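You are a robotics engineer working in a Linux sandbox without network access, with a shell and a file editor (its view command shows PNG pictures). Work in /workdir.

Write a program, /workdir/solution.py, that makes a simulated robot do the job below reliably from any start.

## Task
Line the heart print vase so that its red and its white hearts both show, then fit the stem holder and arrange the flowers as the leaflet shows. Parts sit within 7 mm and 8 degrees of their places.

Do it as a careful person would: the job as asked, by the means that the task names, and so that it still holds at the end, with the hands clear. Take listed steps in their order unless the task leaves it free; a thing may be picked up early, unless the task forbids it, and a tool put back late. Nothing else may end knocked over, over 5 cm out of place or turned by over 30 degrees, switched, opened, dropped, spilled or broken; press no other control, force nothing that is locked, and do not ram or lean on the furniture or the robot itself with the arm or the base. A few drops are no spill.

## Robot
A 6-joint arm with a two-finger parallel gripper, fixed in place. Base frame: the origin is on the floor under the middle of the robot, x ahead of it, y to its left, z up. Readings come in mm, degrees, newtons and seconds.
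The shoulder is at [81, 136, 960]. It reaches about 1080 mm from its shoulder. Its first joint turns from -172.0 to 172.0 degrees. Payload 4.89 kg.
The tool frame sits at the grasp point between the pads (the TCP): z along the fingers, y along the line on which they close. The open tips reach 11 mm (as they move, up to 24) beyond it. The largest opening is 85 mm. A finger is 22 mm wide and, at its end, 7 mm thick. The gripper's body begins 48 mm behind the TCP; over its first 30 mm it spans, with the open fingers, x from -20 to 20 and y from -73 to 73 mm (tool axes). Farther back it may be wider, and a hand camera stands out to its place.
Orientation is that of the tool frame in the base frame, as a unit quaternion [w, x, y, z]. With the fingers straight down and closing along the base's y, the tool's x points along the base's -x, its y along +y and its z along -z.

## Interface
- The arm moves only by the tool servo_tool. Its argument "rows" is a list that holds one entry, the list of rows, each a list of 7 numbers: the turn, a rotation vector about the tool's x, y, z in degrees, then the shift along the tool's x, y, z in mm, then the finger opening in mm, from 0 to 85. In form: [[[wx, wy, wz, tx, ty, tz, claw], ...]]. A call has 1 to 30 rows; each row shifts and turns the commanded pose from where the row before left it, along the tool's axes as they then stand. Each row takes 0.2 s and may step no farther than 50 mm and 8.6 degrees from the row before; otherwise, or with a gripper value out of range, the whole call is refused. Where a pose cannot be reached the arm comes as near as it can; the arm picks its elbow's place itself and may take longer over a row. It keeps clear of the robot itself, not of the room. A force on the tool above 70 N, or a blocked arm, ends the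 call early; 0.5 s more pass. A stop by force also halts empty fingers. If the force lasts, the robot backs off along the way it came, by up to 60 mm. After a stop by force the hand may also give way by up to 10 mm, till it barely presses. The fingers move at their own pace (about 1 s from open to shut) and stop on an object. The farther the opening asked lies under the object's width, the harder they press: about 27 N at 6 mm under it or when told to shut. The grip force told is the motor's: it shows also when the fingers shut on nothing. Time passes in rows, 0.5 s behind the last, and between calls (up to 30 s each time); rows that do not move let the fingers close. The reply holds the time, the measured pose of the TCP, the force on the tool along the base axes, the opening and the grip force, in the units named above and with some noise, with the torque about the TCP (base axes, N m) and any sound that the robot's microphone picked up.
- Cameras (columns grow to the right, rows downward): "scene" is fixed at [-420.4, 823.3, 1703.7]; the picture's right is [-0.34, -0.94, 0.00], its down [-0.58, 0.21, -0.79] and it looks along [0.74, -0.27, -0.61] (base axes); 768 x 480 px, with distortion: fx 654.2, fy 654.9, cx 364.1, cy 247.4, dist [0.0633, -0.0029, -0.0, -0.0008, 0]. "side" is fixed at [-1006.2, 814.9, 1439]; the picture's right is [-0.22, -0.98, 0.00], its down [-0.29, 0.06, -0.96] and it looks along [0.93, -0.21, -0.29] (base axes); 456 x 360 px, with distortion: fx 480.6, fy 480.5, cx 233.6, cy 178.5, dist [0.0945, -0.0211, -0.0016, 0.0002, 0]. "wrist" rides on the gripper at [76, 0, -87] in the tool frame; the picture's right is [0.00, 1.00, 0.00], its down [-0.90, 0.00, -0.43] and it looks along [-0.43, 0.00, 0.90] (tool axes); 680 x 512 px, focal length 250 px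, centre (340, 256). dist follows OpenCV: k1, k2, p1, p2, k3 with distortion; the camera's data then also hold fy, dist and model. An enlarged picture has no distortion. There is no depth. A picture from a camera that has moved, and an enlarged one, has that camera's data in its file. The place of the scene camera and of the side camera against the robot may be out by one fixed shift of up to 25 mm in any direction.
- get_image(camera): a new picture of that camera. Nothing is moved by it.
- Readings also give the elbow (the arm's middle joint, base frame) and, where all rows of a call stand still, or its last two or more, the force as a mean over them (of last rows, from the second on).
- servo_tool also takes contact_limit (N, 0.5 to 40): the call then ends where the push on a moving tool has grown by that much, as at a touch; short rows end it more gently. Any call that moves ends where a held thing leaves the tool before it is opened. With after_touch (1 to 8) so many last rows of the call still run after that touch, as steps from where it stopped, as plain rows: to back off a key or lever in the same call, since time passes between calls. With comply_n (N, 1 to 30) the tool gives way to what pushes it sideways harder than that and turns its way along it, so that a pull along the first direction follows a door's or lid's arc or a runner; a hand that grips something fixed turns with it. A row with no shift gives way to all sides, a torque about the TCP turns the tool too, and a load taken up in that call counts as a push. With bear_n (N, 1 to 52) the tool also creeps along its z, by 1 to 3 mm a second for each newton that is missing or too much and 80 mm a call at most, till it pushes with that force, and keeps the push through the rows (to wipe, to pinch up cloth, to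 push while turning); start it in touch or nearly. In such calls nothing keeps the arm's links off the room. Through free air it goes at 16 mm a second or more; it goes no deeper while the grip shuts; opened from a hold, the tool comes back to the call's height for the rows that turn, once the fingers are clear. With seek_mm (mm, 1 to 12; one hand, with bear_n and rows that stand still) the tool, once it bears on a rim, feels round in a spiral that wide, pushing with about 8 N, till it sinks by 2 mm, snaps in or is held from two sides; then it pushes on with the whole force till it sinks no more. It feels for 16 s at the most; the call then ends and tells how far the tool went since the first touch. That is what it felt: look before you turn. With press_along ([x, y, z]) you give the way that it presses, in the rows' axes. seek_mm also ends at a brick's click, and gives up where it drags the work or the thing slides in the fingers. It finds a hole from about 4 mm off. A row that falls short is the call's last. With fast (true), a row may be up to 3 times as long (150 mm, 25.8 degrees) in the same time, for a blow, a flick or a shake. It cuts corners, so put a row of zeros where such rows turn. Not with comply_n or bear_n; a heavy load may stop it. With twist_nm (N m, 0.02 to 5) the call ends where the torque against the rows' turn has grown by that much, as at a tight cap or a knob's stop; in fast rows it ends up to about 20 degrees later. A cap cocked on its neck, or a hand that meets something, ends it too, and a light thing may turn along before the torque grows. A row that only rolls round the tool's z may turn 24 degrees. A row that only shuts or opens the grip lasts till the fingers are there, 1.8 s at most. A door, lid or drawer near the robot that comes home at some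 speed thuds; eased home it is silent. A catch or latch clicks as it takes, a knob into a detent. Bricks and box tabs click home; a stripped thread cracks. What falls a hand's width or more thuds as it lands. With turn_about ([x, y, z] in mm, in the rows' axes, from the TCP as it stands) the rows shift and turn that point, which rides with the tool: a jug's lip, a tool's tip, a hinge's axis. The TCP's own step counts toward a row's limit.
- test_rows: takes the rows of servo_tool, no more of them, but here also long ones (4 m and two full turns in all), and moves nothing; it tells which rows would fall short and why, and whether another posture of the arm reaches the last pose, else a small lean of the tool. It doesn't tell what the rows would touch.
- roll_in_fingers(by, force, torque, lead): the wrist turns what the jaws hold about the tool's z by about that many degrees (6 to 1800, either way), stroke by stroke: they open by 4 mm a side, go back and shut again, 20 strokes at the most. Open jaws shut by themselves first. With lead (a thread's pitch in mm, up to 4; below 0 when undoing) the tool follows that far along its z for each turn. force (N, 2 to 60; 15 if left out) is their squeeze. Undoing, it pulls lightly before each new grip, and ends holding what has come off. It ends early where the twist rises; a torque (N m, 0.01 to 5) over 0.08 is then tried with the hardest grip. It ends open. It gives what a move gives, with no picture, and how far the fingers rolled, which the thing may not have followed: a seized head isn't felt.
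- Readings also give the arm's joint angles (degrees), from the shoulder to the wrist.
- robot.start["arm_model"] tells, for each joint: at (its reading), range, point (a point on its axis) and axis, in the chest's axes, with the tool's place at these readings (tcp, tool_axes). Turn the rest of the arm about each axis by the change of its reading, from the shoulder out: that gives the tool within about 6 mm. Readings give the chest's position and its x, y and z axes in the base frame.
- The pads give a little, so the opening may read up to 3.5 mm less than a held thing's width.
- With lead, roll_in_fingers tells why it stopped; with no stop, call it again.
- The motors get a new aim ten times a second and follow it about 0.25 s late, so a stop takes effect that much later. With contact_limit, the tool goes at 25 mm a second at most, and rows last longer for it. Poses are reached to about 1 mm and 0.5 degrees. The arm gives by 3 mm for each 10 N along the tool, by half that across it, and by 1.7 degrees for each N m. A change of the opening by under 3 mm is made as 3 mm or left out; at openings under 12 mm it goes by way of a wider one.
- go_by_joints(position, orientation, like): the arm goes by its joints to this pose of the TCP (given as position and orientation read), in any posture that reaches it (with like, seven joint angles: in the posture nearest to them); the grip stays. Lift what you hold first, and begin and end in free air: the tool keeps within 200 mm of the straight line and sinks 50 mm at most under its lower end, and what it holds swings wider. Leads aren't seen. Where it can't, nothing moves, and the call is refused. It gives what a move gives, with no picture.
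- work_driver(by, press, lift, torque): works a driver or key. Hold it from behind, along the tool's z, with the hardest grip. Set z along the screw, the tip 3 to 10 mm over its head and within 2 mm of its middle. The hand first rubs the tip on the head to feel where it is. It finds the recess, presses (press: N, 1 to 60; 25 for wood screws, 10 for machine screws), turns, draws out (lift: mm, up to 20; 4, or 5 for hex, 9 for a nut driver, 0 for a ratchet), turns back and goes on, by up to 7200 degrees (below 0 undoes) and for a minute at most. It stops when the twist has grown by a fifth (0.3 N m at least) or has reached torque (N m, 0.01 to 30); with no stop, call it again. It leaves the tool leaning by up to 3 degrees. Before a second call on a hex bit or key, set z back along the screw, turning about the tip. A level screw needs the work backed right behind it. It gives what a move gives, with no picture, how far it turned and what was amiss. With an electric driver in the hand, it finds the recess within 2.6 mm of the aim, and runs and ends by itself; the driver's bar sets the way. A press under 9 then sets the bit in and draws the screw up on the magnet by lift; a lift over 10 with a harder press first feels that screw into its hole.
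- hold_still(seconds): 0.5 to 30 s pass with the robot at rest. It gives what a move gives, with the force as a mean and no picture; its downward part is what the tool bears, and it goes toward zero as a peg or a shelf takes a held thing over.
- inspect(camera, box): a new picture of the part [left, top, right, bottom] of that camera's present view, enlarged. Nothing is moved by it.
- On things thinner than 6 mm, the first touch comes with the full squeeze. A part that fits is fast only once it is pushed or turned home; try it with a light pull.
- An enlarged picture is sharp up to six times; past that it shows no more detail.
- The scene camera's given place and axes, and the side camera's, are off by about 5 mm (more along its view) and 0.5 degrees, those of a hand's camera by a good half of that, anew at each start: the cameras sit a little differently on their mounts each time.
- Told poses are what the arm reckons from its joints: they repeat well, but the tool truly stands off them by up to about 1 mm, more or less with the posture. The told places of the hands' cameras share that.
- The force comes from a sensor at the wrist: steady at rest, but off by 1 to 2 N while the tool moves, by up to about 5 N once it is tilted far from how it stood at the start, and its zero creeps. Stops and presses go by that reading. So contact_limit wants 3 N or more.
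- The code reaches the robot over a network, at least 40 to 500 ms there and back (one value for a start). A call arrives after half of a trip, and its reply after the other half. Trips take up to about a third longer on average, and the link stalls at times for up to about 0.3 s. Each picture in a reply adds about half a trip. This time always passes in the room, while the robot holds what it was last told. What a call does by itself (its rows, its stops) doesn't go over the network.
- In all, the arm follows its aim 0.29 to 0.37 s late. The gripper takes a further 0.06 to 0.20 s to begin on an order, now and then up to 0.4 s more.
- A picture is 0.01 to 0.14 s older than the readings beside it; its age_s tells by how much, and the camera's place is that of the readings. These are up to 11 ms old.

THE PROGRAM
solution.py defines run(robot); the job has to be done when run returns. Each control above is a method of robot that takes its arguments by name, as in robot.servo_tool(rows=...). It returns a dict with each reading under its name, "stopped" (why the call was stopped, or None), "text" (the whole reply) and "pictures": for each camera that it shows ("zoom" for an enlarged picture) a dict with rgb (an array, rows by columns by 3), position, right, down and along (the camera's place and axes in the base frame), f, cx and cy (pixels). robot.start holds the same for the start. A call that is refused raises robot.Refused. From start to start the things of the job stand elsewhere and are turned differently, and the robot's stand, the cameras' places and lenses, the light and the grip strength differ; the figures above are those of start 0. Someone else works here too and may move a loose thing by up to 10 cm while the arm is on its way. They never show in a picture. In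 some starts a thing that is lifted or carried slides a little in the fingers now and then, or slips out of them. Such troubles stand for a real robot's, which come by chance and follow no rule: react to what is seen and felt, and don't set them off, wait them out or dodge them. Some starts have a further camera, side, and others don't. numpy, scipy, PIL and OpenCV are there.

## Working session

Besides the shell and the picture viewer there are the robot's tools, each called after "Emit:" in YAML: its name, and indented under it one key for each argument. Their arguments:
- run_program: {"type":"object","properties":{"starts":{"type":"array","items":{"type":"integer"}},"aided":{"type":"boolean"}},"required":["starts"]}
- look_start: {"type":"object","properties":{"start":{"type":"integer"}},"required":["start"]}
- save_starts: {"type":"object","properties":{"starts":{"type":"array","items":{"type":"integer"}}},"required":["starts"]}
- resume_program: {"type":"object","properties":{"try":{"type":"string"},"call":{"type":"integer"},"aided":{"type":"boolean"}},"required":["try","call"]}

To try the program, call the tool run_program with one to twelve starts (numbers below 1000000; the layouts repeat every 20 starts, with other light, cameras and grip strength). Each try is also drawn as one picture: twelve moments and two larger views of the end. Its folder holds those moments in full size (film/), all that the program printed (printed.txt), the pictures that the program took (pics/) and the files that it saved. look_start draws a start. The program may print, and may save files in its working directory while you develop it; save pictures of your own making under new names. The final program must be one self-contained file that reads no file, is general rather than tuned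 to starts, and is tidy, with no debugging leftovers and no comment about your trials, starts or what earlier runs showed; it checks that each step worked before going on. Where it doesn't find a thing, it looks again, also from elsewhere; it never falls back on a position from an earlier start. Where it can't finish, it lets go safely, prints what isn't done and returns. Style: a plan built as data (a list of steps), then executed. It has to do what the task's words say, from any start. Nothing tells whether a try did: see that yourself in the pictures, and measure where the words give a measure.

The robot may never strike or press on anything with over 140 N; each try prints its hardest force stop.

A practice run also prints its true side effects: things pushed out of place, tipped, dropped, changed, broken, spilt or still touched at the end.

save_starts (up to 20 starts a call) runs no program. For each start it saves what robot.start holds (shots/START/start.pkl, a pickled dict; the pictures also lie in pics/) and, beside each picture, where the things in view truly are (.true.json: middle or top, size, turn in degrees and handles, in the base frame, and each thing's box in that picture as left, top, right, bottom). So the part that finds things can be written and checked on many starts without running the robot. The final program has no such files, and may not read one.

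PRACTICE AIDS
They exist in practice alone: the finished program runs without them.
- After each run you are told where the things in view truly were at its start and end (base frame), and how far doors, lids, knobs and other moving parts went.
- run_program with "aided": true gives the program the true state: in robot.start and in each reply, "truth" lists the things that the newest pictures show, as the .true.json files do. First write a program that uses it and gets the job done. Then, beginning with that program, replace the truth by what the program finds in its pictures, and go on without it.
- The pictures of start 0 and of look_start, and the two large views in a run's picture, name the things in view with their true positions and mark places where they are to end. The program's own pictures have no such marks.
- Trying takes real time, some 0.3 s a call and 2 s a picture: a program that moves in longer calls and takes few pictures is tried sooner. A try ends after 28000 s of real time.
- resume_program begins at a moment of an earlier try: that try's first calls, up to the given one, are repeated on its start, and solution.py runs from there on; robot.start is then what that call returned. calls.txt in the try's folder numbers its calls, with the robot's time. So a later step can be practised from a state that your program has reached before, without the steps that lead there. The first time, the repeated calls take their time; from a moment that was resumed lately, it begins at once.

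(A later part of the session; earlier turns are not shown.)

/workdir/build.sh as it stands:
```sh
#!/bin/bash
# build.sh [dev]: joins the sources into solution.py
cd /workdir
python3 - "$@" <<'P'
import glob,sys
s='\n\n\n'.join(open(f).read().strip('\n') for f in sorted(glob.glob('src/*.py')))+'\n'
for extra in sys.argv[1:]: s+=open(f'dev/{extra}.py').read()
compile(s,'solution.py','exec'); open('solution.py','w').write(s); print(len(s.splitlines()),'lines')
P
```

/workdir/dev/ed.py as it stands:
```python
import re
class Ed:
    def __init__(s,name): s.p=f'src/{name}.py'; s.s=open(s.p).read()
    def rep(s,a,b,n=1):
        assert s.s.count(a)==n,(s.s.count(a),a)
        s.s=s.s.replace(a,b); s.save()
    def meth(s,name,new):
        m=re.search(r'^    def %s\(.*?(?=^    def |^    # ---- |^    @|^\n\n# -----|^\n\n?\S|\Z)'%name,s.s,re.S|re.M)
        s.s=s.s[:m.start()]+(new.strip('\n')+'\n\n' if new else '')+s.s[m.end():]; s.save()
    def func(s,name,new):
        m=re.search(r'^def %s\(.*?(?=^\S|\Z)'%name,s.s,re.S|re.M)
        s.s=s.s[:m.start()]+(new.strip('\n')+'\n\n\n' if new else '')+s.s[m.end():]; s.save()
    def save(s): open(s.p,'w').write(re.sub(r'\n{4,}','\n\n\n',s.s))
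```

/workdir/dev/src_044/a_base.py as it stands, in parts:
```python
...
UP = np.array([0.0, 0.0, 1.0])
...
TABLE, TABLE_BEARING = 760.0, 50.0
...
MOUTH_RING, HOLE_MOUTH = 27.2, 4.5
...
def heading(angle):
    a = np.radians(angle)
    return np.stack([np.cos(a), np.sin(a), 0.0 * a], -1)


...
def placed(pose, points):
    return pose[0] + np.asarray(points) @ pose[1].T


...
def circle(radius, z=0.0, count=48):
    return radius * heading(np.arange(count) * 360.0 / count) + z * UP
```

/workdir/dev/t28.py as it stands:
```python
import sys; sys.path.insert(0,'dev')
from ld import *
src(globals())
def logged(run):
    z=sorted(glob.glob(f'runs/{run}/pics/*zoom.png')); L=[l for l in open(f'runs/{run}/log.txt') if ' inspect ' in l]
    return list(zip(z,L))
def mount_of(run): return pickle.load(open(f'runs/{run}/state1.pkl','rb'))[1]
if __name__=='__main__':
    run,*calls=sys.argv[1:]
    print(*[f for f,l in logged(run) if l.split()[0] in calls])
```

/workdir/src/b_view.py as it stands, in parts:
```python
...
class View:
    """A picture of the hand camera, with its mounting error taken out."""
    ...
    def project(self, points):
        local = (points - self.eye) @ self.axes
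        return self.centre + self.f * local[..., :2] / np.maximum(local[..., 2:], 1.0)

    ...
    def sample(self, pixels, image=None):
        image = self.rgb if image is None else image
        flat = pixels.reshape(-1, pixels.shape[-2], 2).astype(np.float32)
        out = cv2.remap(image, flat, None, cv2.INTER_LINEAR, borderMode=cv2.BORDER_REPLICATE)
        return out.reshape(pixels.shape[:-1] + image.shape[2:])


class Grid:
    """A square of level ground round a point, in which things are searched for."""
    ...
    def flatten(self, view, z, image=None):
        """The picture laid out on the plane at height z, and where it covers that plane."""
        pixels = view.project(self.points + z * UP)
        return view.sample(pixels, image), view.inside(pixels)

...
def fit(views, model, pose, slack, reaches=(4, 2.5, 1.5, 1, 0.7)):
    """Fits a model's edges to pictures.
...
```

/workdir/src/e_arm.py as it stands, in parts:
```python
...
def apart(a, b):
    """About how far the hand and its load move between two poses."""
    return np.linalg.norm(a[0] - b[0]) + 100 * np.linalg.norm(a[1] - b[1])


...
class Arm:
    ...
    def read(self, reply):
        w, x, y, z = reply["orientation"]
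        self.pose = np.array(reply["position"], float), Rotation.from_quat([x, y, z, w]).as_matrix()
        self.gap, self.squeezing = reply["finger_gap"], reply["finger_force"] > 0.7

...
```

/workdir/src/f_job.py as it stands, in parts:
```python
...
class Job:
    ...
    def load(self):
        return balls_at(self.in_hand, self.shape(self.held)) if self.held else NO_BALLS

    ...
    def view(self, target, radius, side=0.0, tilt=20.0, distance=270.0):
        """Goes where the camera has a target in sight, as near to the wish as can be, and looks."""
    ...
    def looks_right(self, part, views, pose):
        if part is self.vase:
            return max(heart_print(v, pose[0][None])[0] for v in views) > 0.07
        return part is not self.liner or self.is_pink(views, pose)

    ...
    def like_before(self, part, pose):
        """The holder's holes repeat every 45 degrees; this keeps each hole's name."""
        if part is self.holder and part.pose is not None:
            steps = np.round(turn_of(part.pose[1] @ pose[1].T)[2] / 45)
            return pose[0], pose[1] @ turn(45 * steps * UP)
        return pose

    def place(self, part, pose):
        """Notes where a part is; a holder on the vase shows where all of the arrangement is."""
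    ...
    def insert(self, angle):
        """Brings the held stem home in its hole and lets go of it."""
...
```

```bash
cd /workdir && python3 - <<'E'
import sys; sys.path.insert(0,'dev')
from ed import Ed
c=Ed('c_parts')
c.rep('''def hole_pattern(grid, view, z):''','''def dark_holes(view, pose):
    """How many of a holder's eight holes look darker than the flange round them."""
    def grey(points):
        return view.sample(view.project(placed(pose, points))).mean(-1)

    centres = circle(MOUTH_RING, 0, 8)
    inside = grey(centres[:, None] + circle(2, 0, 6)).min(1)
    flange = np.percentile(grey(centres[:, None] + circle(HOLE_MOUTH + 2, 0, 12)), 25, axis=1)
    return np.sum((inside < 0.75 * flange) & view.inside(view.project(placed(pose, centres))))


def hole_pattern(grid, view, z):''')
f=Ed('f_job')
f.meth('refit','''
    def refit(self, part, view, heights=None):
        """Measures a part in a close picture, and tells whether it was there."""
        slack = (3, 3, 0.5, 0.1, 0.1, 3 if part is self.holder else 0.01)
        grid, views, fits = Grid(part.pose[0], 80 if part is self.vase else 45, 0.8), [view], []
        for z in heights or part.heights[:1]:
            start = np.append(part.pose[0][:2], z), part.pose[1]
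            for guess in [start] + part.guesses(grid, views, z, count=1):
                guess = self.like_before(part, guess)
                pose, quality = fit(views, part.edges, guess, slack, (2, 1.2, 0.8))
                fits.append((pose, quality - 0.05 * (z != part.heights[0])))
        pose, quality = max(fits, key=lambda found: found[1])
        if part is self.holder:
            if quality < 0.75:      # it may not be level
                cocked = [fit(views, part.edges, start, np.full(6, 3), (4, 3, 2, 1.2, 0.8))
                          for start in (part.pose, pose)]
                pose, quality = max([(pose, quality), *(c for c in cocked if c[1] > quality + 0.15)],
                                    key=lambda found: found[1])
            quality += 0.05 * (dark_holes(view, pose) - 7)
        if quality < 0.45 or not self.looks_right(part, views, pose):
            return False
        part.heights.sort(key=lambda height: abs(height - pose[0][2]))
        self.place(part, pose)
        return True
''')
f.rep('''                cocked = [fit(views, part.edges, start, np.full(6, 3), (4, 3, 2, 1.2, 0.8))
                          for start in (part.pose, pose)]
                pose, quality = max([(pose, quality), *(c for c in cocked if c[1] > quality + 0.15)],
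                                    key=lambda found: found[1])
''','''                tilted = [fit(views, part.edges, start, np.full(6, 3), (4, 3, 2, 1.2, 0.8))
                          for start in (part.pose, pose)]
                cocked, better = max(tilted, key=lambda found: found[1])
                if better > quality + 0.15:
                    pose, quality = cocked, better
''')
f.rep("self.refit(part, [self.view(part.pose[0] - below * UP, radius)], part.heights)","self.refit(part, self.view(part.pose[0] - below * UP, radius), part.heights)")
f.rep("self.refit(part, [view])","self.refit(part, view)")
f.rep("self.refit(self.holder, [view])","self.refit(self.holder, view)")
E
grep -n "refit" src/*.py dev/dbg.py dev/x*.py; cat dev/x8.py; ./build.sh dbg x8
```

```text
src/f_job.py:201:    def refit(self, part, view, heights=None):
src/f_job.py:234:                if self.refit(part, self.view(part.pose[0] - below * UP, radius), part.heights):
src/f_job.py:335:            if not self.refit(part, view) or np.linalg.norm(part.pose[0] - before) > allowed:
src/f_job.py:706:            if not self.refit(self.holder, view):

# moved-vase experiment: the believed place of the vase (and all on it) is shifted at several moments
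_rnd=np.random.default_rng(int(_time.time())); _SEEN=set()
def _fool(j,tag,things):
    if tag in _SEEN: return
    _SEEN.add(tag)
    while True:
        d=_rnd.uniform(30,90)*heading(_rnd.uniform(0,360)); p=j.vase.pose[0]+d
        others=[j.block[0]]+[s[0] for s in j.spare_liners]
        if 780<np.linalg.norm(p[:2])<885 and np.linalg.norm((p-j.block[0])[:2])>185: break
    for t in things: t.pose=shifted(t.pose,d)
    print('TEST',tag,d[:2].round(),end='; '); _log('TEST',tag,d)
_over=Job.over_vase
def _xover(j,h,a):
    _fool(j,j.held.name,[j.vase] if j.held is j.liner else [j.vase,j.liner]); return _over(j,h,a)
Job.over_vase=_xover
_letgo=Job.let_go
def _xletgo(j,o,a):
    was=j.held; _letgo(j,o,a)
    if was is j.holder: _fool(j,'seated',[j.vase,j.liner,j.holder])
Job.let_go=_xletgo
_aim=Job.aim
def _xaim(j,*a):
    if j.held.kind is HEART: _fool(j,'heart',[j.vase,j.liner,j.holder])
    return _aim(j,*a)
Job.aim=_xaim
PLAN=PLAN[:6]
1915 lines
```

Emit:
run_program:
  starts: [103,106,107,108]

```text
start 103: the program ran to its end; ended at 221 s after 138 calls; force stops 0; side effects: none; picture: runs/049_start103/film.png
truly, at the start (base frame, mm): heart print vase middle [560.0, 692.0, 833.0], turned 44.0 degrees; pink card liner middle [424.0, 788.0, 831.0], turned -49.0 degrees; stem holder middle [343.0, 719.0, 796.0], turned -49.0 degrees; heart pick middle [679.0, 545.0, 864.0], turned -46.0 degrees; red rose middle [625.0, 599.0, 847.0], turned -46.0 degrees; white rosebud middle [537.0, 512.0, 831.0], turned -46.0 degrees; red rose middle [730.0, 492.0, 847.0], turned -46.0 degrees; pink rosebud middle [589.0, 459.0, 830.0], turned -46.0 degrees; red rose middle [581.0, 557.0, 848.0], turned -46.0 degrees; white rosebud middle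 [641.0, 405.0, 831.0], turned -46.0 degrees; red rose middle [685.0, 447.0, 848.0], turned -46.0 degrees; pink rosebud middle [632.0, 502.0, 831.0], turned -46.0 degrees
truly, at the end (base frame, mm): heart print vase middle [560.0, 692.0, 833.0], turned 44.0 degrees; pink card liner middle [560.0, 691.0, 836.0], turned -50.0 degrees; stem holder middle [559.0, 692.0, 903.0], turned -39.0 degrees; heart pick middle [559.0, 693.0, 994.0], turned -39.0 degrees; red rose middle [625.0, 599.0, 847.0], turned -46.0 degrees; white rosebud middle [597.0, 696.0, 944.0], turned 29.0 degrees; red rose middle [730.0, 492.0, 847.0], turned -46.0 degrees; pink rosebud middle [589.0, 459.0, 830.0], turned -46.0 degrees; red rose middle [581.0, 557.0, 848.0], turned -46.0 degrees; white rosebud middle [641.0, 405.0, 830.0], turned -46.0 degrees; red rose middle [685.0, 447.0, 848.0], turned -46.0 degrees; pink rosebud middle [632.0, 502.0, 831.0], turned -46.0 degrees; leaflet middle [770.0, 700.0, 893.0], turned -45.0 degrees; stem block middle [633.0, 502.0, 780.0], turned -46.0 degrees; teaspoon middle [604.0, 951.0, 767.0], turned 47.0 degrees; gem bowl middle [739.0, 987.0, 799.0], turned -45.0 degrees
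truly, parts that move: butterfly box flap turns from 0 (shut) to 95 (open) degrees: -0 at the start, -0 to -0 on the way, -0 at the end
TEST pink liner [-36.   4.]; TEST stem holder [-74.  24.]; TEST seated [-68. -18.]; TEST heart [-70. -18.]; All done.

start 106: the program ran to its end; ended at 195 s after 151 calls; force stops 0; side effects: none; picture: runs/049_start106/film.png
truly, at the start (base frame, mm): heart print vase middle [536.0, 663.0, 833.0], turned 27.0 degrees; pink card liner middle [400.0, 841.0, 831.0], turned -33.0 degrees; stem holder middle [343.0, 752.0, 796.0], turned -33.0 degrees; heart pick middle [698.0, 536.0, 864.0], turned -44.0 degrees; red rose middle [643.0, 588.0, 847.0], turned -44.0 degrees; white rosebud middle [557.0, 498.0, 831.0], turned -44.0 degrees; red rose middle [751.0, 484.0, 847.0], turned -44.0 degrees; pink rosebud middle [610.0, 447.0, 831.0], turned -44.0 degrees; red rose middle [600.0, 544.0, 848.0], turned -44.0 degrees; white rosebud middle [664.0, 395.0, 831.0], turned -44.0 degrees; red rose middle [707.0, 438.0, 848.0], turned -44.0 degrees; pink rosebud middle [653.0, 491.0, 831.0], turned -44.0 degrees; stem block middle [654.0, 491.0, 780.0], turned -44.0 degrees
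truly, at the end (base frame, mm): heart print vase middle [536.0, 663.0, 833.0], turned 27.0 degrees; pink card liner middle [536.0, 662.0, 835.0], turned -39.0 degrees; stem holder middle [536.0, 662.0, 903.0], turned -39.0 degrees; heart pick middle [536.0, 662.0, 994.0], turned -39.0 degrees; red rose middle [643.0, 588.0, 847.0], turned -44.0 degrees; white rosebud middle [574.0, 667.0, 944.0], turned 45.0 degrees; red rose middle [751.0, 484.0, 847.0], turned -44.0 degrees; pink rosebud middle [610.0, 447.0, 831.0], turned -44.0 degrees; red rose middle [600.0, 544.0, 848.0], turned -44.0 degrees; white rosebud middle [664.0, 395.0, 831.0], turned -44.0 degrees; red rose middle [707.0, 438.0, 848.0], turned -44.0 degrees; pink rosebud middle [653.0, 491.0, 831.0], turned -44.0 degrees; leaflet middle [734.0, 704.0, 893.0], turned -46.0 degrees; stem block middle [654.0, 491.0, 780.0], turned -44.0 degrees; teaspoon middle [604.0, 951.0, 767.0], turned 47.0 degrees; gem bowl middle [739.0, 987.0, 799.0], turned -45.0 degrees
truly, parts that move: butterfly box flap turns from 0 (shut) to 95 (open) degrees: -0 at the start, -0 to -0 on the way, -0 at the end
TEST pink liner [-49.  -9.]; TEST stem holder [-38.  36.]; TEST seated [-39. -26.]; TEST heart [-35. -52.]; All done.

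start 107: the program ran to its end; ended at 488 s after 215 calls; force stops 0; side effects: none; picture: runs/049_start107/film.png
truly, at the start (base frame, mm): heart print vase middle [528.0, 685.0, 833.0], turned 50.0 degrees; pink card liner middle [401.0, 814.0, 831.0], turned -48.0 degrees; stem holder middle [322.0, 743.0, 796.0], turned -48.0 degrees; heart pick middle [695.0, 521.0, 864.0], turned -57.0 degrees; red rose middle [652.0, 585.0, 847.0], turned -57.0 degrees; white rosebud middle [549.0, 516.0, 831.0], turned -57.0 degrees; red rose middle [734.0, 459.0, 847.0], turned -57.0 degrees; pink rosebud middle [589.0, 454.0, 830.0], turned -57.0 degrees; red rose middle [601.0, 552.0, 848.0], turned -57.0 degrees; white rosebud middle [630.0, 392.0, 830.0], turned -57.0 degrees; red rose middle [681.0, 425.0, 848.0], turned -57.0 degrees; pink rosebud middle [640.0, 488.0, 831.0], turned -57.0 degrees
truly, at the end (base frame, mm): heart print vase middle [529.0, 685.0, 833.0], turned 50.0 degrees; pink card liner middle [529.0, 685.0, 836.0], turned -51.0 degrees; stem holder middle [529.0, 686.0, 903.0], turned -38.0 degrees; heart pick middle [171.0, 63.0, 52.0], turned -161.0 degrees; red rose middle [652.0, 585.0, 847.0], turned -57.0 degrees; white rosebud middle [549.0, 516.0, 831.0], turned -57.0 degrees; red rose middle [734.0, 459.0, 847.0], turned -57.0 degrees; pink rosebud middle [589.0, 454.0, 830.0], turned -57.0 degrees; red rose middle [601.0, 552.0, 848.0], turned -57.0 degrees; white rosebud middle [630.0, 391.0, 830.0], turned -57.0 degrees; red rose middle [681.0, 425.0, 848.0], turned -57.0 degrees; pink rosebud middle [640.0, 488.0, 831.0], turned -57.0 degrees
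truly, parts that move: butterfly box flap turns from 0 (shut) to 95 (open) degrees: -0 at the start, -0 to -0 on the way, -0 at the end
TEST pink liner [ -3. -32.]; TEST stem holder [-36.   4.]; TEST seated [-74.  24.]; TEST heart [-68. -18.]; Trying to put the heart pick in the middle hole: it slipped out of the fingers.
Trying to put the heart pick in the middle hole: the heart pick that fell was not found.
Trying to put the heart pick in the middle hole: the heart pick that fell was not found.
Trying to put the heart pick in the middle hole: the heart pick that fell was not found.
Trying to put the heart pick in the middle hole: the heart pick that fell was not found.
Trying to put the heart pick in the middle hole: the heart pick that fell was not found.
Not done: put the heart pick in the middle hole; square the heart with the holes; put a white rosebud in the hole at 45 degrees

start 108: the program ran to its end; ended at 207 s after 114 calls; force stops 0; side effects: none; picture: runs/049_start108/film.png
truly, at the start (base frame, mm): heart print vase middle [554.0, 676.0, 833.0], turned 59.0 degrees; pink card liner middle [421.0, 787.0, 831.0], turned -48.0 degrees; stem holder middle [343.0, 716.0, 796.0], turned -48.0 degrees; heart pick middle [705.0, 533.0, 864.0], turned -52.0 degrees; red rose middle [657.0, 592.0, 847.0], turned -52.0 degrees; white rosebud middle [560.0, 515.0, 831.0], turned -52.0 degrees; red rose middle [750.0, 475.0, 847.0], turned -52.0 degrees; pink rosebud middle [606.0, 457.0, 830.0], turned -52.0 degrees; red rose middle [609.0, 555.0, 848.0], turned -52.0 degrees; white rosebud middle [652.0, 398.0, 830.0], turned -52.0 degrees; red rose middle [700.0, 436.0, 848.0], turned -52.0 degrees; pink rosebud middle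 [653.0, 495.0, 831.0], turned -52.0 degrees
truly, at the end (base frame, mm): heart print vase middle [554.0, 676.0, 833.0], turned 59.0 degrees; pink card liner middle [553.0, 676.0, 836.0], turned -50.0 degrees; stem holder middle [553.0, 676.0, 903.0], turned -39.0 degrees; heart pick middle [552.0, 678.0, 994.0], turned -39.0 degrees; red rose middle [657.0, 593.0, 847.0], turned -52.0 degrees; white rosebud middle [591.0, 680.0, 944.0], turned 43.0 degrees; red rose middle [750.0, 475.0, 847.0], turned -52.0 degrees; pink rosebud middle [606.0, 457.0, 830.0], turned -52.0 degrees; red rose middle [609.0, 555.0, 848.0], turned -52.0 degrees; white rosebud middle [652.0, 398.0, 830.0], turned -52.0 degrees; red rose middle [700.0, 436.0, 848.0], turned -52.0 degrees; pink rosebud middle [653.0, 495.0, 831.0], turned -52.0 degrees; leaflet middle [770.0, 700.0, 893.0], turned -45.0 degrees; stem block middle [654.0, 495.0, 780.0], turned -52.0 degrees; teaspoon middle [604.0, 951.0, 767.0], turned 47.0 degrees; white card liner middle [337.0, 879.0, 831.0], turned -48.0 degrees
truly, parts that move: butterfly box flap turns from 0 (shut) to 95 (open) degrees: -0 at the start, -0 to -0 on the way, -0 at the end
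TEST pink liner [-58.  19.]; TEST stem holder [-27. -25.]; TEST seated [-36.  36.]; TEST heart [-43.  -4.]; All done.
```

```bash
cd /workdir && grep -n -i "TEST\|slip\|fault\|Trying" runs/049_start107/log.txt | head -20; N=$(grep -n "TEST heart" runs/049_start107/log.txt | head -1 | cut -d: -f1); sed -n "$((N-8)),$((N+22))p" runs/049_start107/log.txt | cut -c1-260
```

```text
75:TEST pink liner [ -3.1 -32.1   0. ]
146:TEST stem holder [-36.    3.5   0. ]
194:TEST seated [-73.6  23.7   0. ]
260:TEST heart [-68.2 -18.3   0. ]
263:!!! Slipped('it slipped out of the fingers')
 91  153.5 settle<grip_stem<take_stem         1 [690.6 518.3 960.2] F [-1.4  0.3 -2.3] g 64.1 0.0  
 92  154.7 settle<grip_stem<take_stem         1 [689.2 517.4 960.2] F [-1.1  0.4 -3. ] g 64.1 0.1  
 93  155.9 settle<grip_stem<take_stem         1 [690.3 518.3 959.1] F [-0.7  0.  -2.3] g 64.1 0.0  
 94  158.6 grip<grip_stem<take_stem           3 [690.3 518.3 959.3] F [-0.7  0.  -2.1] g 49.7 19.8  
 95        look<see_neck<grip_stem            inspect [280, 222, 397, 310]
       > neck_shift -3.0 
 96  161.5 take_stem<plant                    7 [ 690.4  517.6 1011.4] F [-0.5  1.1 -3.1] g 49.7 20.0  
       > take_stem heart pick lean 31 (1.0s)
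TEST heart [-68.2 -18.3   0. ]
       > route [ 614.  522. 1150.] [ 343.  602. 1132.] (0.5s)
 97  165.5 travel<see_held_stem<aim           12 [ 343.2  601.5 1133.1] F [-0.6 -0.2 -4.1] g 44.3 0.0 stopped in row 12: the held thing left the tool; the commanded pose is 
!!! Slipped('it slipped out of the fingers')
 98  167.2 grip<recover                       3 [ 343.3  601.4 1133.1] F [-0.5  0.  -4. ] g 44.3 0.0  
 99  169.2 grip<recover                       3 [ 343.3  601.4 1133.1] F [-0.6  0.1 -4.1] g 64.4 0.1  
100  172.0 feel<recover                       9 [ 343.1  601.6 1173.2] F [-0.5 -0.3 -4.1] g 64.8 0.1  
=== step 3 plant ['heart pick', None] after call 100 wall 179s cpu 16s
       > route [ 241.  559. 1073.] 
101  174.0 travel<view<find_lost              5 [ 241.8  558.3 1072.4] F [-0.5  0.6 -1.3] g 85.3 0.1  
102        look<view<find_lost                inspect [93, 42, 542, 379]
       > route [ 322.  568. 1094.] 
103  176.7 travel<view<find_lost              6 [ 322.5  568.9 1093.4] F [ 0.   1.  -0.9] g 85.3 0.1  
104        look<view<find_lost                inspect [176, 59, 536, 329]
       > route [ 355.  493. 1073.] 
105  179.4 travel<view<find_lost              6 [ 354.5  493.2 1073. ] F [ 0.2  0.8 -2.1] g 85.3 0.0  
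106        look<view<find_lost                inspect [93, 14, 579, 380]
       > route [ 248.  439. 1018.] 
107  182.1 travel<view<find_lost              6 [ 248.2  437.3 1018.9] F [-0.3  0.5 -3.3] g 85.3 0.0  
108        look<view<find_lost                inspect [148, 77, 573, 397]
       > presence 0.03 [693.  523.1 763. ] [0. 0. 1.] 
       > presence 0.01 [460.1 667.9 892.5] [-0.  0.  1.] 
       > presence 0.24 [164.9 852.7 762. ] [ 0.6 -0.8  0. ] 
```

View /workdir/runs/049_start107/film.png

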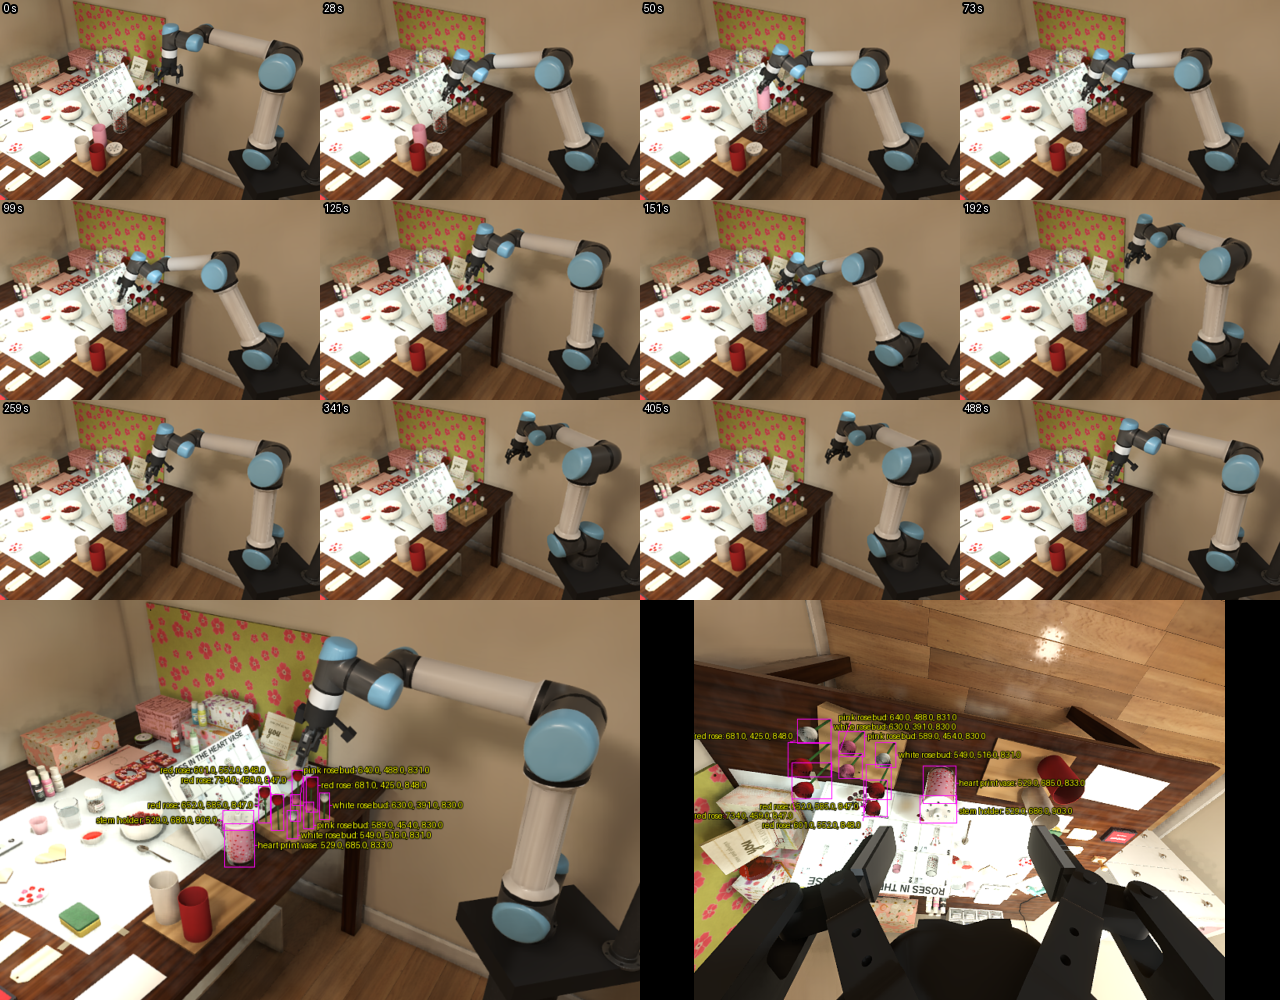

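```bash
cd /workdir && cat src/e_arm.py | sed -n 1,268p
```

```text
# ---------------------------------------------------------------- the arm

class Trouble(Exception):
    """Something did not go as it should; the step may be tried again."""


class Slipped(Trouble):
    """The held thing has left the fingers."""


class NoWay(Trouble):
    """The arm has not moved, as it has no way to where it was to go."""


def apart(a, b):
    """About how far the hand and its load move between two poses."""
    return np.linalg.norm(a[0] - b[0]) + 100 * np.linalg.norm(a[1] - b[1])


def finger_reach(opening):
    """How far the finger tips stand beyond the tool's origin."""
    return np.interp(opening, [20, 40, 60, 75, 85], [24, 23, 20, 15.5, 11])


def hand_boxes(opening):
    """Fingers, body, wrist and camera as boxes in the hand, for y >= 0: low and high corners."""
    tip, y = finger_reach(opening), opening / 2
    return np.array([
        [(-11, y, tip - 38), (11, y + 8, tip)],
        [(-14, y, tip - 52), (14, y + 22, tip - 37)],
        [(-20, -70, -65), (20, y / 2 + 48, tip - 46)],
        [(-20, -70, -92), (20, 68, -52)],
        [(-38, -70, -170), (38, 42, -98)],
        [(-60, -70, -300), (60, 60, -170)],
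        [(-55, -70, -123), (-30, 14, -81)],
        [(64, -70, -118), (100, 14, -82)],
        [(36, -70, -128), (70, 7, -100)]], np.float32).transpose(1, 0, 2)


NO_BALLS = np.zeros((0, 4))


def balls(points, radius):
    points = np.reshape(points, (-1, 3))
    return np.column_stack([points, np.full(len(points), radius)])


def balls_at(pose, shape):
    return np.column_stack([placed(pose, shape[:, :3]), shape[:, 3]])


def tube_balls(radius, height):
    """A cylinder that hangs from its origin."""
    return np.vstack([balls(circle(radius - 7, z, 16), 8) for z in (-6, 6 - height)]
                     + [balls(circle(radius / 2.2, -7, 6), 8)]
                     + [balls(z * UP, radius) for z in np.arange(-radius, radius - height, -25)])


def holder_balls():
    return np.vstack([balls(circle(41, -4, 16), 6), balls(circle(22, -7, 8), 8),
                      balls(circle(27, 8 - HOLDER_DEPTH, 12), 9), balls(9 * UP, 13)])


def block_balls():
    """The block's top, about the middle of its holes' floor."""
    x, y = np.meshgrid(np.linspace(-91, 91, 13), np.linspace(-78, 78, 11))
    return balls(np.stack([x, y, np.full(x.shape, BLOCK_HEIGHT - BLOCK_FLOOR - 12)], -1), 12)


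def stem_balls(kind):
    stick = balls(np.arange(2, kind.length - 30, 9)[:, None] * UP, 2.5)
    if kind is HEART:
        lobes = [[x, 0, kind.length - drop]
                 for x, drop in ((15, 12), (-15, 12), (0, 15), (8, 24), (-8, 24), (0, 33))]
        return np.vstack([stick, balls(lobes, 10)])
    return np.vstack([stick, balls((kind.length - kind.head + 3) * UP, kind.head),
                      balls((kind.length - 30) * UP, 11)])


def room(positions, axes, opening, obstacles, held=NO_BALLS):
    """For each pose of the tool, the least distance from the hand and its load to the obstacles."""
    near = np.linalg.norm(obstacles[:, None, :3] - positions[::3], axis=-1).min(1) < 360
    obstacles = obstacles[near]
    local = np.float32((obstacles[:, :3] - positions[:, None]) @ axes)[:, :, None]
    to_load = np.linalg.norm(local - np.float32(held[:, :3]), axis=-1) - held[:, 3]
    local[..., 1] = np.abs(local[..., 1])
    low, high = hand_boxes(opening)
    outside = np.maximum(low - local, local - high)
    to_hand = np.linalg.norm(np.maximum(outside, 0), axis=-1) + np.minimum(outside.max(-1), 0)
    gaps = np.concatenate([to_hand, to_load], -1).min(-1) - obstacles[:, 3]
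    return gaps.min(-1, initial=100.0)


def lowest(positions, axes, opening, held=NO_BALLS):
    """For each pose of the tool, the height of the lowest point of the hand and its load."""
    low, high = hand_boxes(opening)
    up = axes[:, 2]
    hand = np.minimum(up[:, None, ::2] * low[:, ::2], up[:, None, ::2] * high[:, ::2]).sum(-1)
    hand -= np.abs(up[:, 1:2]) * high[:, 1]
    load = up @ held[:, :3].T - held[:, 3]
    return positions[:, 2] + np.hstack([hand, load]).min(1)


class Arm:
    """Straight moves, the grip and the hand camera."""

    def __init__(self, robot):
        self.robot = robot
        self.opening = 85.0
        self.mount = np.zeros(3), LEVEL
        self.read(robot.start)
        picture = robot.get_image(camera="wrist")["pictures"]["wrist"]
        self.lens = View(picture, self.mount)
        self.camera = compose(invert(self.pose), self.lens.told)
        model = robot.start["arm_model"]
        point, axis = np.array(model["point"], float), np.array(model["axis"], float)
        self.shoulder = point[0] + robot.start["chest position"]
        self.side_step = (point[6] - point[0]) @ axis[1]
        self.wrist_length = abs((point[6] - point[4]) @ axis[5])
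        self.tool_length = abs((model["tcp"] - point[5]) @ axis[6])
        self.length = sum(np.linalg.norm(np.cross(point[b] - point[a], axis[1]))
                          for a, b in ((1, 3), (3, 4)))

    def read(self, reply):
        w, x, y, z = reply["orientation"]
        self.pose = np.array(reply["position"], float), Rotation.from_quat([x, y, z, w]).as_matrix()
        self.gap, self.squeezing = reply["finger_gap"], reply["finger_force"] > 0.7

    def spare_reach(self, positions, axes):
        """How much farther the arm could stretch at each pose; below zero where it can't go."""
        wrist = positions - self.tool_length * axes[..., 2] - self.shoulder
        out = np.maximum(np.hypot(wrist[..., 0], wrist[..., 1]), self.side_step + 1)
        side = heading(90 + np.degrees(np.arctan2(wrist[..., 1], wrist[..., 0])
                                       - np.arcsin(self.side_step / out)))
        link = unit(np.cross(axes[..., 2], side))
        stretch = np.linalg.norm(wrist - self.side_step * side - self.wrist_length * link, axis=-1)
        singular = np.abs((axes[..., 2] * side).sum(-1)) >= 0.95
        folded = (axes[..., 0] * link).sum(-1) >= 0.97
        return np.where(singular | folded, -100.0, self.length - stretch)

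    def send(self, rows, **options):
        """Runs rows, and tells whether they ended at a touch."""
        for first in range(0, len(rows), 30):
            batch = [[*map(float, row), float(self.opening)] for row in rows[first:first + 30]]
            reply = self.robot.servo_tool(rows=[batch], **options)
            self.read(reply)
            stopped = reply["stopped"]
            if stopped and "left the tool" in stopped:
                raise Slipped("it slipped out of the fingers")
            if stopped and options:
                return True
            if stopped or any(name.startswith("out of reach") for name in reply):
                raise Trouble(f"the arm did not get there ({stopped or 'out of reach'})")
        return False

    def move(self, *poses, step=40.0, **options):
        rows, at = [], self.pose
        for pose in poses:
            count = int(max(np.linalg.norm(pose[0] - at[0]) / step,
                            np.linalg.norm(turn_of(pose[1] @ at[1].T)) / 7)) + 1
            for after in zip(*between(at, pose, np.arange(1, count + 1) / count)):
                shift, axes = compose(invert(at), after)
                rows.append([*turn_of(axes), *shift])
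                at = after
        return self.send(rows, **options)

    def shift(self, by, **options):
        return self.move(shifted(self.pose, by), **options)

    def feel(self, by, force=3.0, step=4.0):
        """Shifts gently, and tells whether something was touched on the way."""
        return self.shift(by, step=step, contact_limit=force)

    def settle(self, pose, point=(0, 0, 0)):
        """Goes to a pose so that a point of the hand ends as near to its place as can be."""
        for _ in range(2):
            if np.linalg.norm(turn_of(pose[1] @ self.pose[1].T)) > 0.7:
                self.move(pose, step=20)
        for near in (0.6, 0.7, 0.8, 1.0):
            error = placed(pose, point) - placed(self.pose, point)
            if np.linalg.norm(error) < near:
                break
            self.shift(error, step=20)

    def grip(self, opening):
        self.opening = min(opening, 85.0)
        for _ in range(3):
            with contextlib.suppress(Slipped):
                self.send([np.zeros(6)] * 3)
                return

    def eye_pose(self, tool):
        return compose(compose(tool, self.camera), self.mount)

    def look(self, points):
        """An enlarged picture of the part of the hand camera's view that holds the points."""
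        self.lens.eye, self.lens.axes = self.eye_pose(self.pose)
        whole = np.array(self.lens.rgb.shape[1::-1])
        pixels = np.clip(self.lens.project(points), 0, whole)
        low, high = pixels.min(0), pixels.max(0)
        size = whole * np.clip(((high - low) / whole).max(), 1 / 6, 1)
        corner = np.clip((low + high - size) / 2, 0, whole - size)
        box = [int(round(edge)) for edge in (*corner, *(corner + size))]
        picture = self.robot.inspect(camera="wrist", box=box)["pictures"]["zoom"]
        return View(picture, self.mount)

    def viewpoint(self, target, azimuth, tilt, distance, aside):
        """The tool's pose from which the camera has the target well clear of the fingers."""
        axes = leaning(azimuth, tilt)
        sight = unit(axes @ self.camera[1] @ [aside, -0.12, 1])
        return target - distance * sight - axes @ self.camera[0], axes

    def route(self, goal, obstacles, held):
        """Poses to pass on a short, clear way to the goal, found by growing ways from both ends."""
        def leeway(way):
            return np.minimum(room(*way, self.opening, obstacles, held),
                              lowest(*way, self.opening, held) - TABLE - BLOCK_HEIGHT)

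        def clear(a, b):
            way = between(a, b, np.linspace(0, 1, int(apart(a, b) / 9) + 2))
            needed = np.min([gap - 1 + 0.2 * np.linalg.norm(way[0] - end, axis=1)
                             for end, gap in zip(ends[0], gaps)], 0, initial=margin)
            return (self.spare_reach(*way).min() >= least_reach
                    and all((leeway((way[0][k::-step], way[1][k::-step])) >= needed[k::-step]).all()
                            for k, step in ((-1, 5), (-1, 1))))

        def wander(pose, other):
            out = heading(bearing(pose[0]))
            spread = random.choice((15, 35, 70))
            axes = between(pose, other, [random.choice((0, 0, 0.3, 1))])[1][0]
            return (pose[0] + spread * (random.normal(size=3) + 0.5 * UP),
                    turn(np.cross(out, UP) * random.choice((0, 0, spread / 4))) @ axes)

        def shortened(way):
            way = [way[0]] + [pose for a, b in itertools.pairwise(way)
                              for pose in zip(*between(a, b, [0.25, 0.5, 0.75, 1]))]
            kept, at = [way[0]], 0
            while at < len(way) - 1:
                farthest_first = range(len(way) - 1, at + 1, -1)
                at = next((k for k in farthest_first if clear(way[at], way[k])), at + 1)
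                kept.append(way[at])
            return kept

        start, random = self.pose, np.random.default_rng(0)
        ends = between(start, goal, [0, 1])
        gaps, least_reach = leeway(ends), min(8.0, self.spare_reach(*ends).min() - 1)
        if self.spare_reach(*goal) < -5:
            raise NoWay("that is out of reach")
        trees, found = ([[start]], [[goal]]), []
        for count in range(3000):
            margin = max(5.0, 18 - count / 60) if not found else margin
            if count == 0 and clear(start, goal):
                return [goal]
            mine, theirs = trees[count % 2], trees[1 - count % 2]
            way = mine[random.integers(len(mine))]
            pose = wander(way[-1], theirs[0][0])
            if not (clear(pose, pose) and clear(way[-1], pose)):
                continue
            mine.append(way + [pose])
            other = min(theirs, key=lambda w: apart(w[-1], pose))
            if clear(pose, other[-1]):
                whole = mine[-1] + other[::-1]
                found.append(shortened(whole[::-1] if count % 2 else whole))
            if len(found) == 4:
                break
        if not found:
            raise NoWay("no clear way was found")
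        return min(found, key=lambda way: sum(apart(a, b) for a, b in itertools.pairwise(way)))[1:]
```

```bash
cd /workdir && cat > dev/t54.py <<'E'
import sys; sys.path.insert(0,'dev')
from t28 import *
from PIL import Image
ims=[]
for run in ['044_start1006','044_start2027','044_start3048','044_start7132']:
    m=mount_of(run); L=logged(run)
    views=[View(load(f),m) for f,l in L[:3]]
    g=Grid(np.array([560,620]),400,1.6)
    acc=0;w=0
    for v in views[1:2]:
        flat,seen=g.flatten(v,TABLE); acc=acc+flat*seen[...,None]; w=w+seen[...,None]
    im=(acc/np.maximum(w,1)).astype(np.uint8).copy()
    for r in (650,700,750,800):
        for t in np.arange(-400,400,8):
            p=r*heading(45.)+t*heading(135.); c=((p[:2]-g.points[0,0,:2])/1.6).astype(int)
            cv2.circle(im,tuple(int(x) for x in c),1,(0,255,255) if r==700 else (0,255,0),-1)
    ims.append(im[::-1])
Image.fromarray(np.vstack([np.hstack(ims[:2]),np.hstack(ims[2:])])).save('/tmp/edge.png')
E
python3 dev/t54.py
```

```text
Traceback (most recent call last):
  File "/workdir/dev/t54.py", line 6, in <module>
    m=mount_of(run); L=logged(run)
  File "/workdir/dev/t28.py", line 7, in mount_of
    def mount_of(run): return pickle.load(open(f'runs/{run}/state1.pkl','rb'))[1]
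                                          ~~~~^^^^^^^^^^^^^^^^^^^^^^^^^^^^^^^
FileNotFoundError: [Errno 2] No such file or directory: 'runs/044_start1006/state1.pkl'
```

```bash
cd /workdir && sed -i "s/\['044_start1006','044_start2027','044_start3048','044_start7132'\]/['049_start103','049_start106','049_start107','048_start94']/" dev/t54.py && python3 dev/t54.py
```

```text
(no output)
```

View /tmp/edge.png

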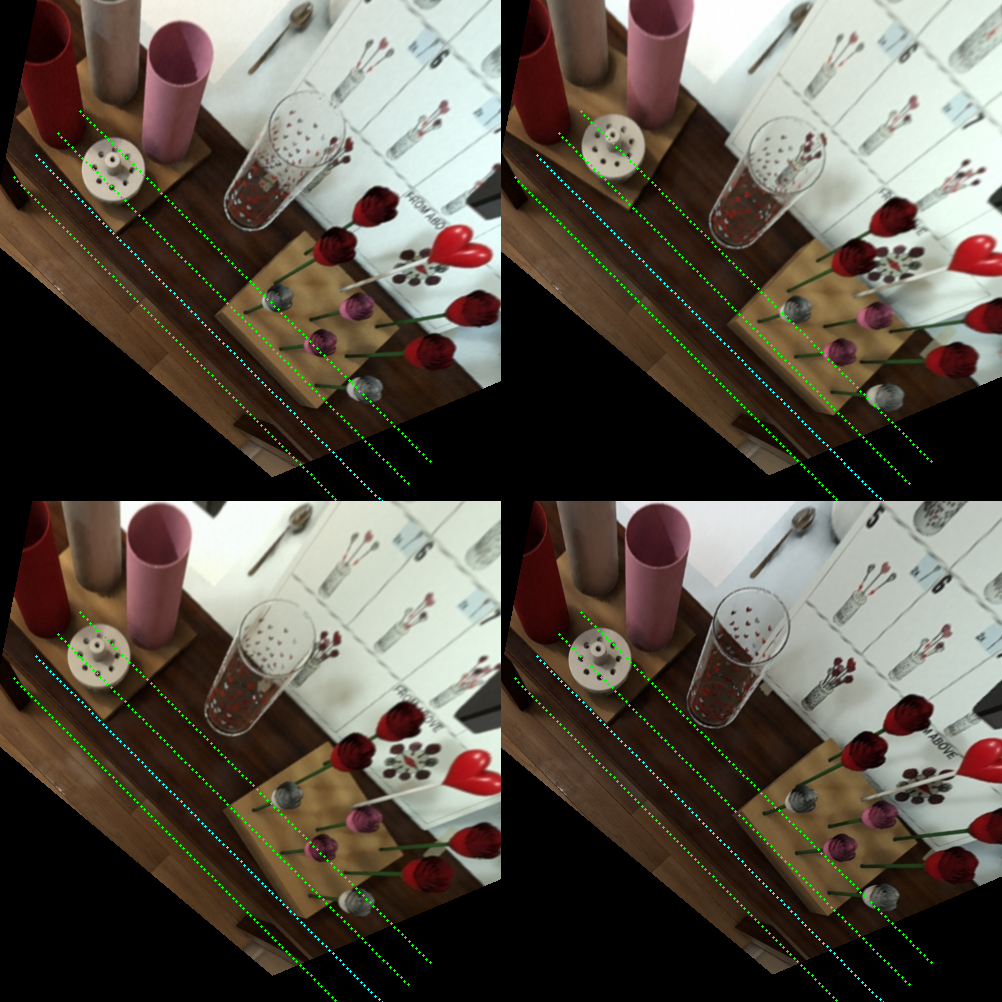

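```bash
cd /workdir && for d in runs/0[0-4]*; do if grep -q "left the tool" $d/log.txt $d/calls.txt 2>/dev/null || grep -q -i "slipped" $d/printed.txt 2>/dev/null; then echo "$(basename $d): $(grep -h 'left the tool' $d/log.txt 2>/dev/null | cut -c1-75 | tr -s ' ' | head -2 | tr '\n' '|') => $(tail -1 $d/printed.txt | cut -c1-60)"; fi; done; ls -d runs/* | wc -l
```

```text
018_start0:  28 35.6 grip<pick<line_vase 3 [407.2 831.9 895. ] F [-1.3| => Not done: line the vase with the pink liner; fit the stem ho
020_start9:  26 40.5 grip<pick<line_vase 3 [383.7 827.8 895.5] F [-0.1| => Not done: fit the stem holder; put a heart pick in the middl
030_start11:  25 40.4 grip<pick<line_vase 3 [397.6 821.5 895.4] F [-0.7| => All done.
030_start12:  27 36.0 grip<pick<line_vase 3 [429. 808.8 894.7] F [-0.3| => All done.
032_start41:  26 37.5 grip<pick<line_vase 3 [373.4 827.7 895.7] F [-0.3| => All done.
032_start49:  26 33.9 grip<pick<line_vase 3 [383.4 827.5 893.9] F [ 1. | 49 68.0 pick<fit_holder 6 [301.2 755.5 880.7] F [ 0.5| => Not done: fit the stem holder; put the heart pick in the mid
033_start43: 245 423.8 travel<aim<plant 6 [ 431.6 717.2 1099.2] F [-| => Not done: put a red rose in the hole at 180 degrees; put a r
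033_start49:  26 34.1 grip<pick<line_vase 3 [382.8 827.7 894.7] F [ 0.9| 52 72.5 travel<over_vase<fit_holder 10 [386.4 711.8 936.6] F [ 1.| => Not done: put the heart pick in the middle hole; square the 
033_start57:  47 69.7 pick<fit_holder 6 [283.1 776.2 882.2] F [-0.1| => Not done: square the heart with the holes; put a white roseb
034_start43:  => [-42.1   2.2 256.6] 7.0 19 24.0
036_start43:  => [659.0, 510.0, 811.0] [163.9 -26.4  95.8] -152.0 84 24.0
037_start49:  29 38.3 grip<pick<line_vase 3 [383.7 828.2 894.1] F [ 0.9| => All done.
039_start62:  50 79.2 pick<fit_holder 6 [321.2 733. 880.8] F [-0.8| => Not done: put the heart pick in the middle hole; square the 
040_start67: 128 183.9 take_stem<plant 7 [621.8 385.8 932.4] F [-1.1| => All done.
042_start90: 260 441.9 take_stem<plant 7 [734. 496.3 982.5] F [-1.7| => All done.
044_start7132:  => All done.
049_start107:  97 165.5 travel<see_held_stem<aim 12 [ 343.2 601.5 1133.1] F [| => Not done: put the heart pick in the middle hole; square the 
180
```

```bash
cd /workdir && python3 - <<'E'
import glob,re,numpy as np,collections
out=collections.defaultdict(list)
for d in sorted(glob.glob('runs/04[027]_*')):
    try: T=open(d+'/log.txt').read().splitlines()
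    except: continue
    for i,l in enumerate(T):
        if '> route' in l:
            nxt=T[i+1] if i+1<len(T) else ''
            m=re.search(r'travel<(\w+)',nxt); g=re.search(r' g +([\d.]+) +([\d.]+)',nxt)
            if not m or not g or float(g.group(2))<3: continue
            P=[np.array(p.split(),float) for p in re.findall(r'\[([^\]]*)\]',l)]
            a=[(p[0]+p[1])/2**.5-650 for p in P]
            out[m.group(1)].append((min(a),len(P)))
for k,v in out.items():
    a=np.array(v); print(k,len(a),'edge distance pct',np.percentile(a[:,0],[0,5,25,50,75]).round(),'via pts',np.bincount(a[:,1].astype(int)))
E
```

```text
over_vase 60 edge distance pct [ 84.  92. 147. 178. 190.] via pts [ 0  6 50  4]
see_held_stem 92 edge distance pct [31. 35. 44. 63. 74.] via pts [ 0 32 36 17  7]
aim 247 edge distance pct [-11.  14.  66. 143. 180.] via pts [  0  28 110  81  20   8]
put_back 2 edge distance pct [197. 198. 204. 210. 217.] via pts [0 1 1]
view 4 edge distance pct [146. 149. 161. 179. 222.] via pts [0 4]
overview 9 edge distance pct [-175. -143.  -88.  -43.  -34.] via pts [0 9]
```

```bash
cd /workdir && python3 - <<'E'
import sys; sys.path.insert(0,'dev')
from ed import Ed
e=Ed('e_arm')
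e.rep('''        start, random = self.pose, np.random.default_rng(0)
''','''        def cost(way):      # a load is best kept away from the table's near edge
            inwards = -min(position @ heading(TABLE_BEARING) for position, _ in way)
            return sum(apart(a, b) for a, b in itertools.pairwise(way)) + 4 * inwards * held.any()

        start, random = self.pose, np.random.default_rng(0)
''')
e.rep("return min(found, key=lambda way: sum(apart(a, b) for a, b in itertools.pairwise(way)))[1:]","return min(found, key=cost)[1:]")
e.rep("if len(found) == 4:","if len(found) == (8 if held.any() else 4):")
E
./build.sh dbg; grep -h "> route" runs/042_*/log.txt | grep -o "([0-9.]*s)" | tr -d '(s)' | sort -n | awk '{a[NR]=$1} END {print NR, a[int(NR/2)], a[int(NR*.9)], a[int(NR*.99)], a[NR]}'
```

```text
1892 lines
78 0.7 1.4 1.7 2.5
```

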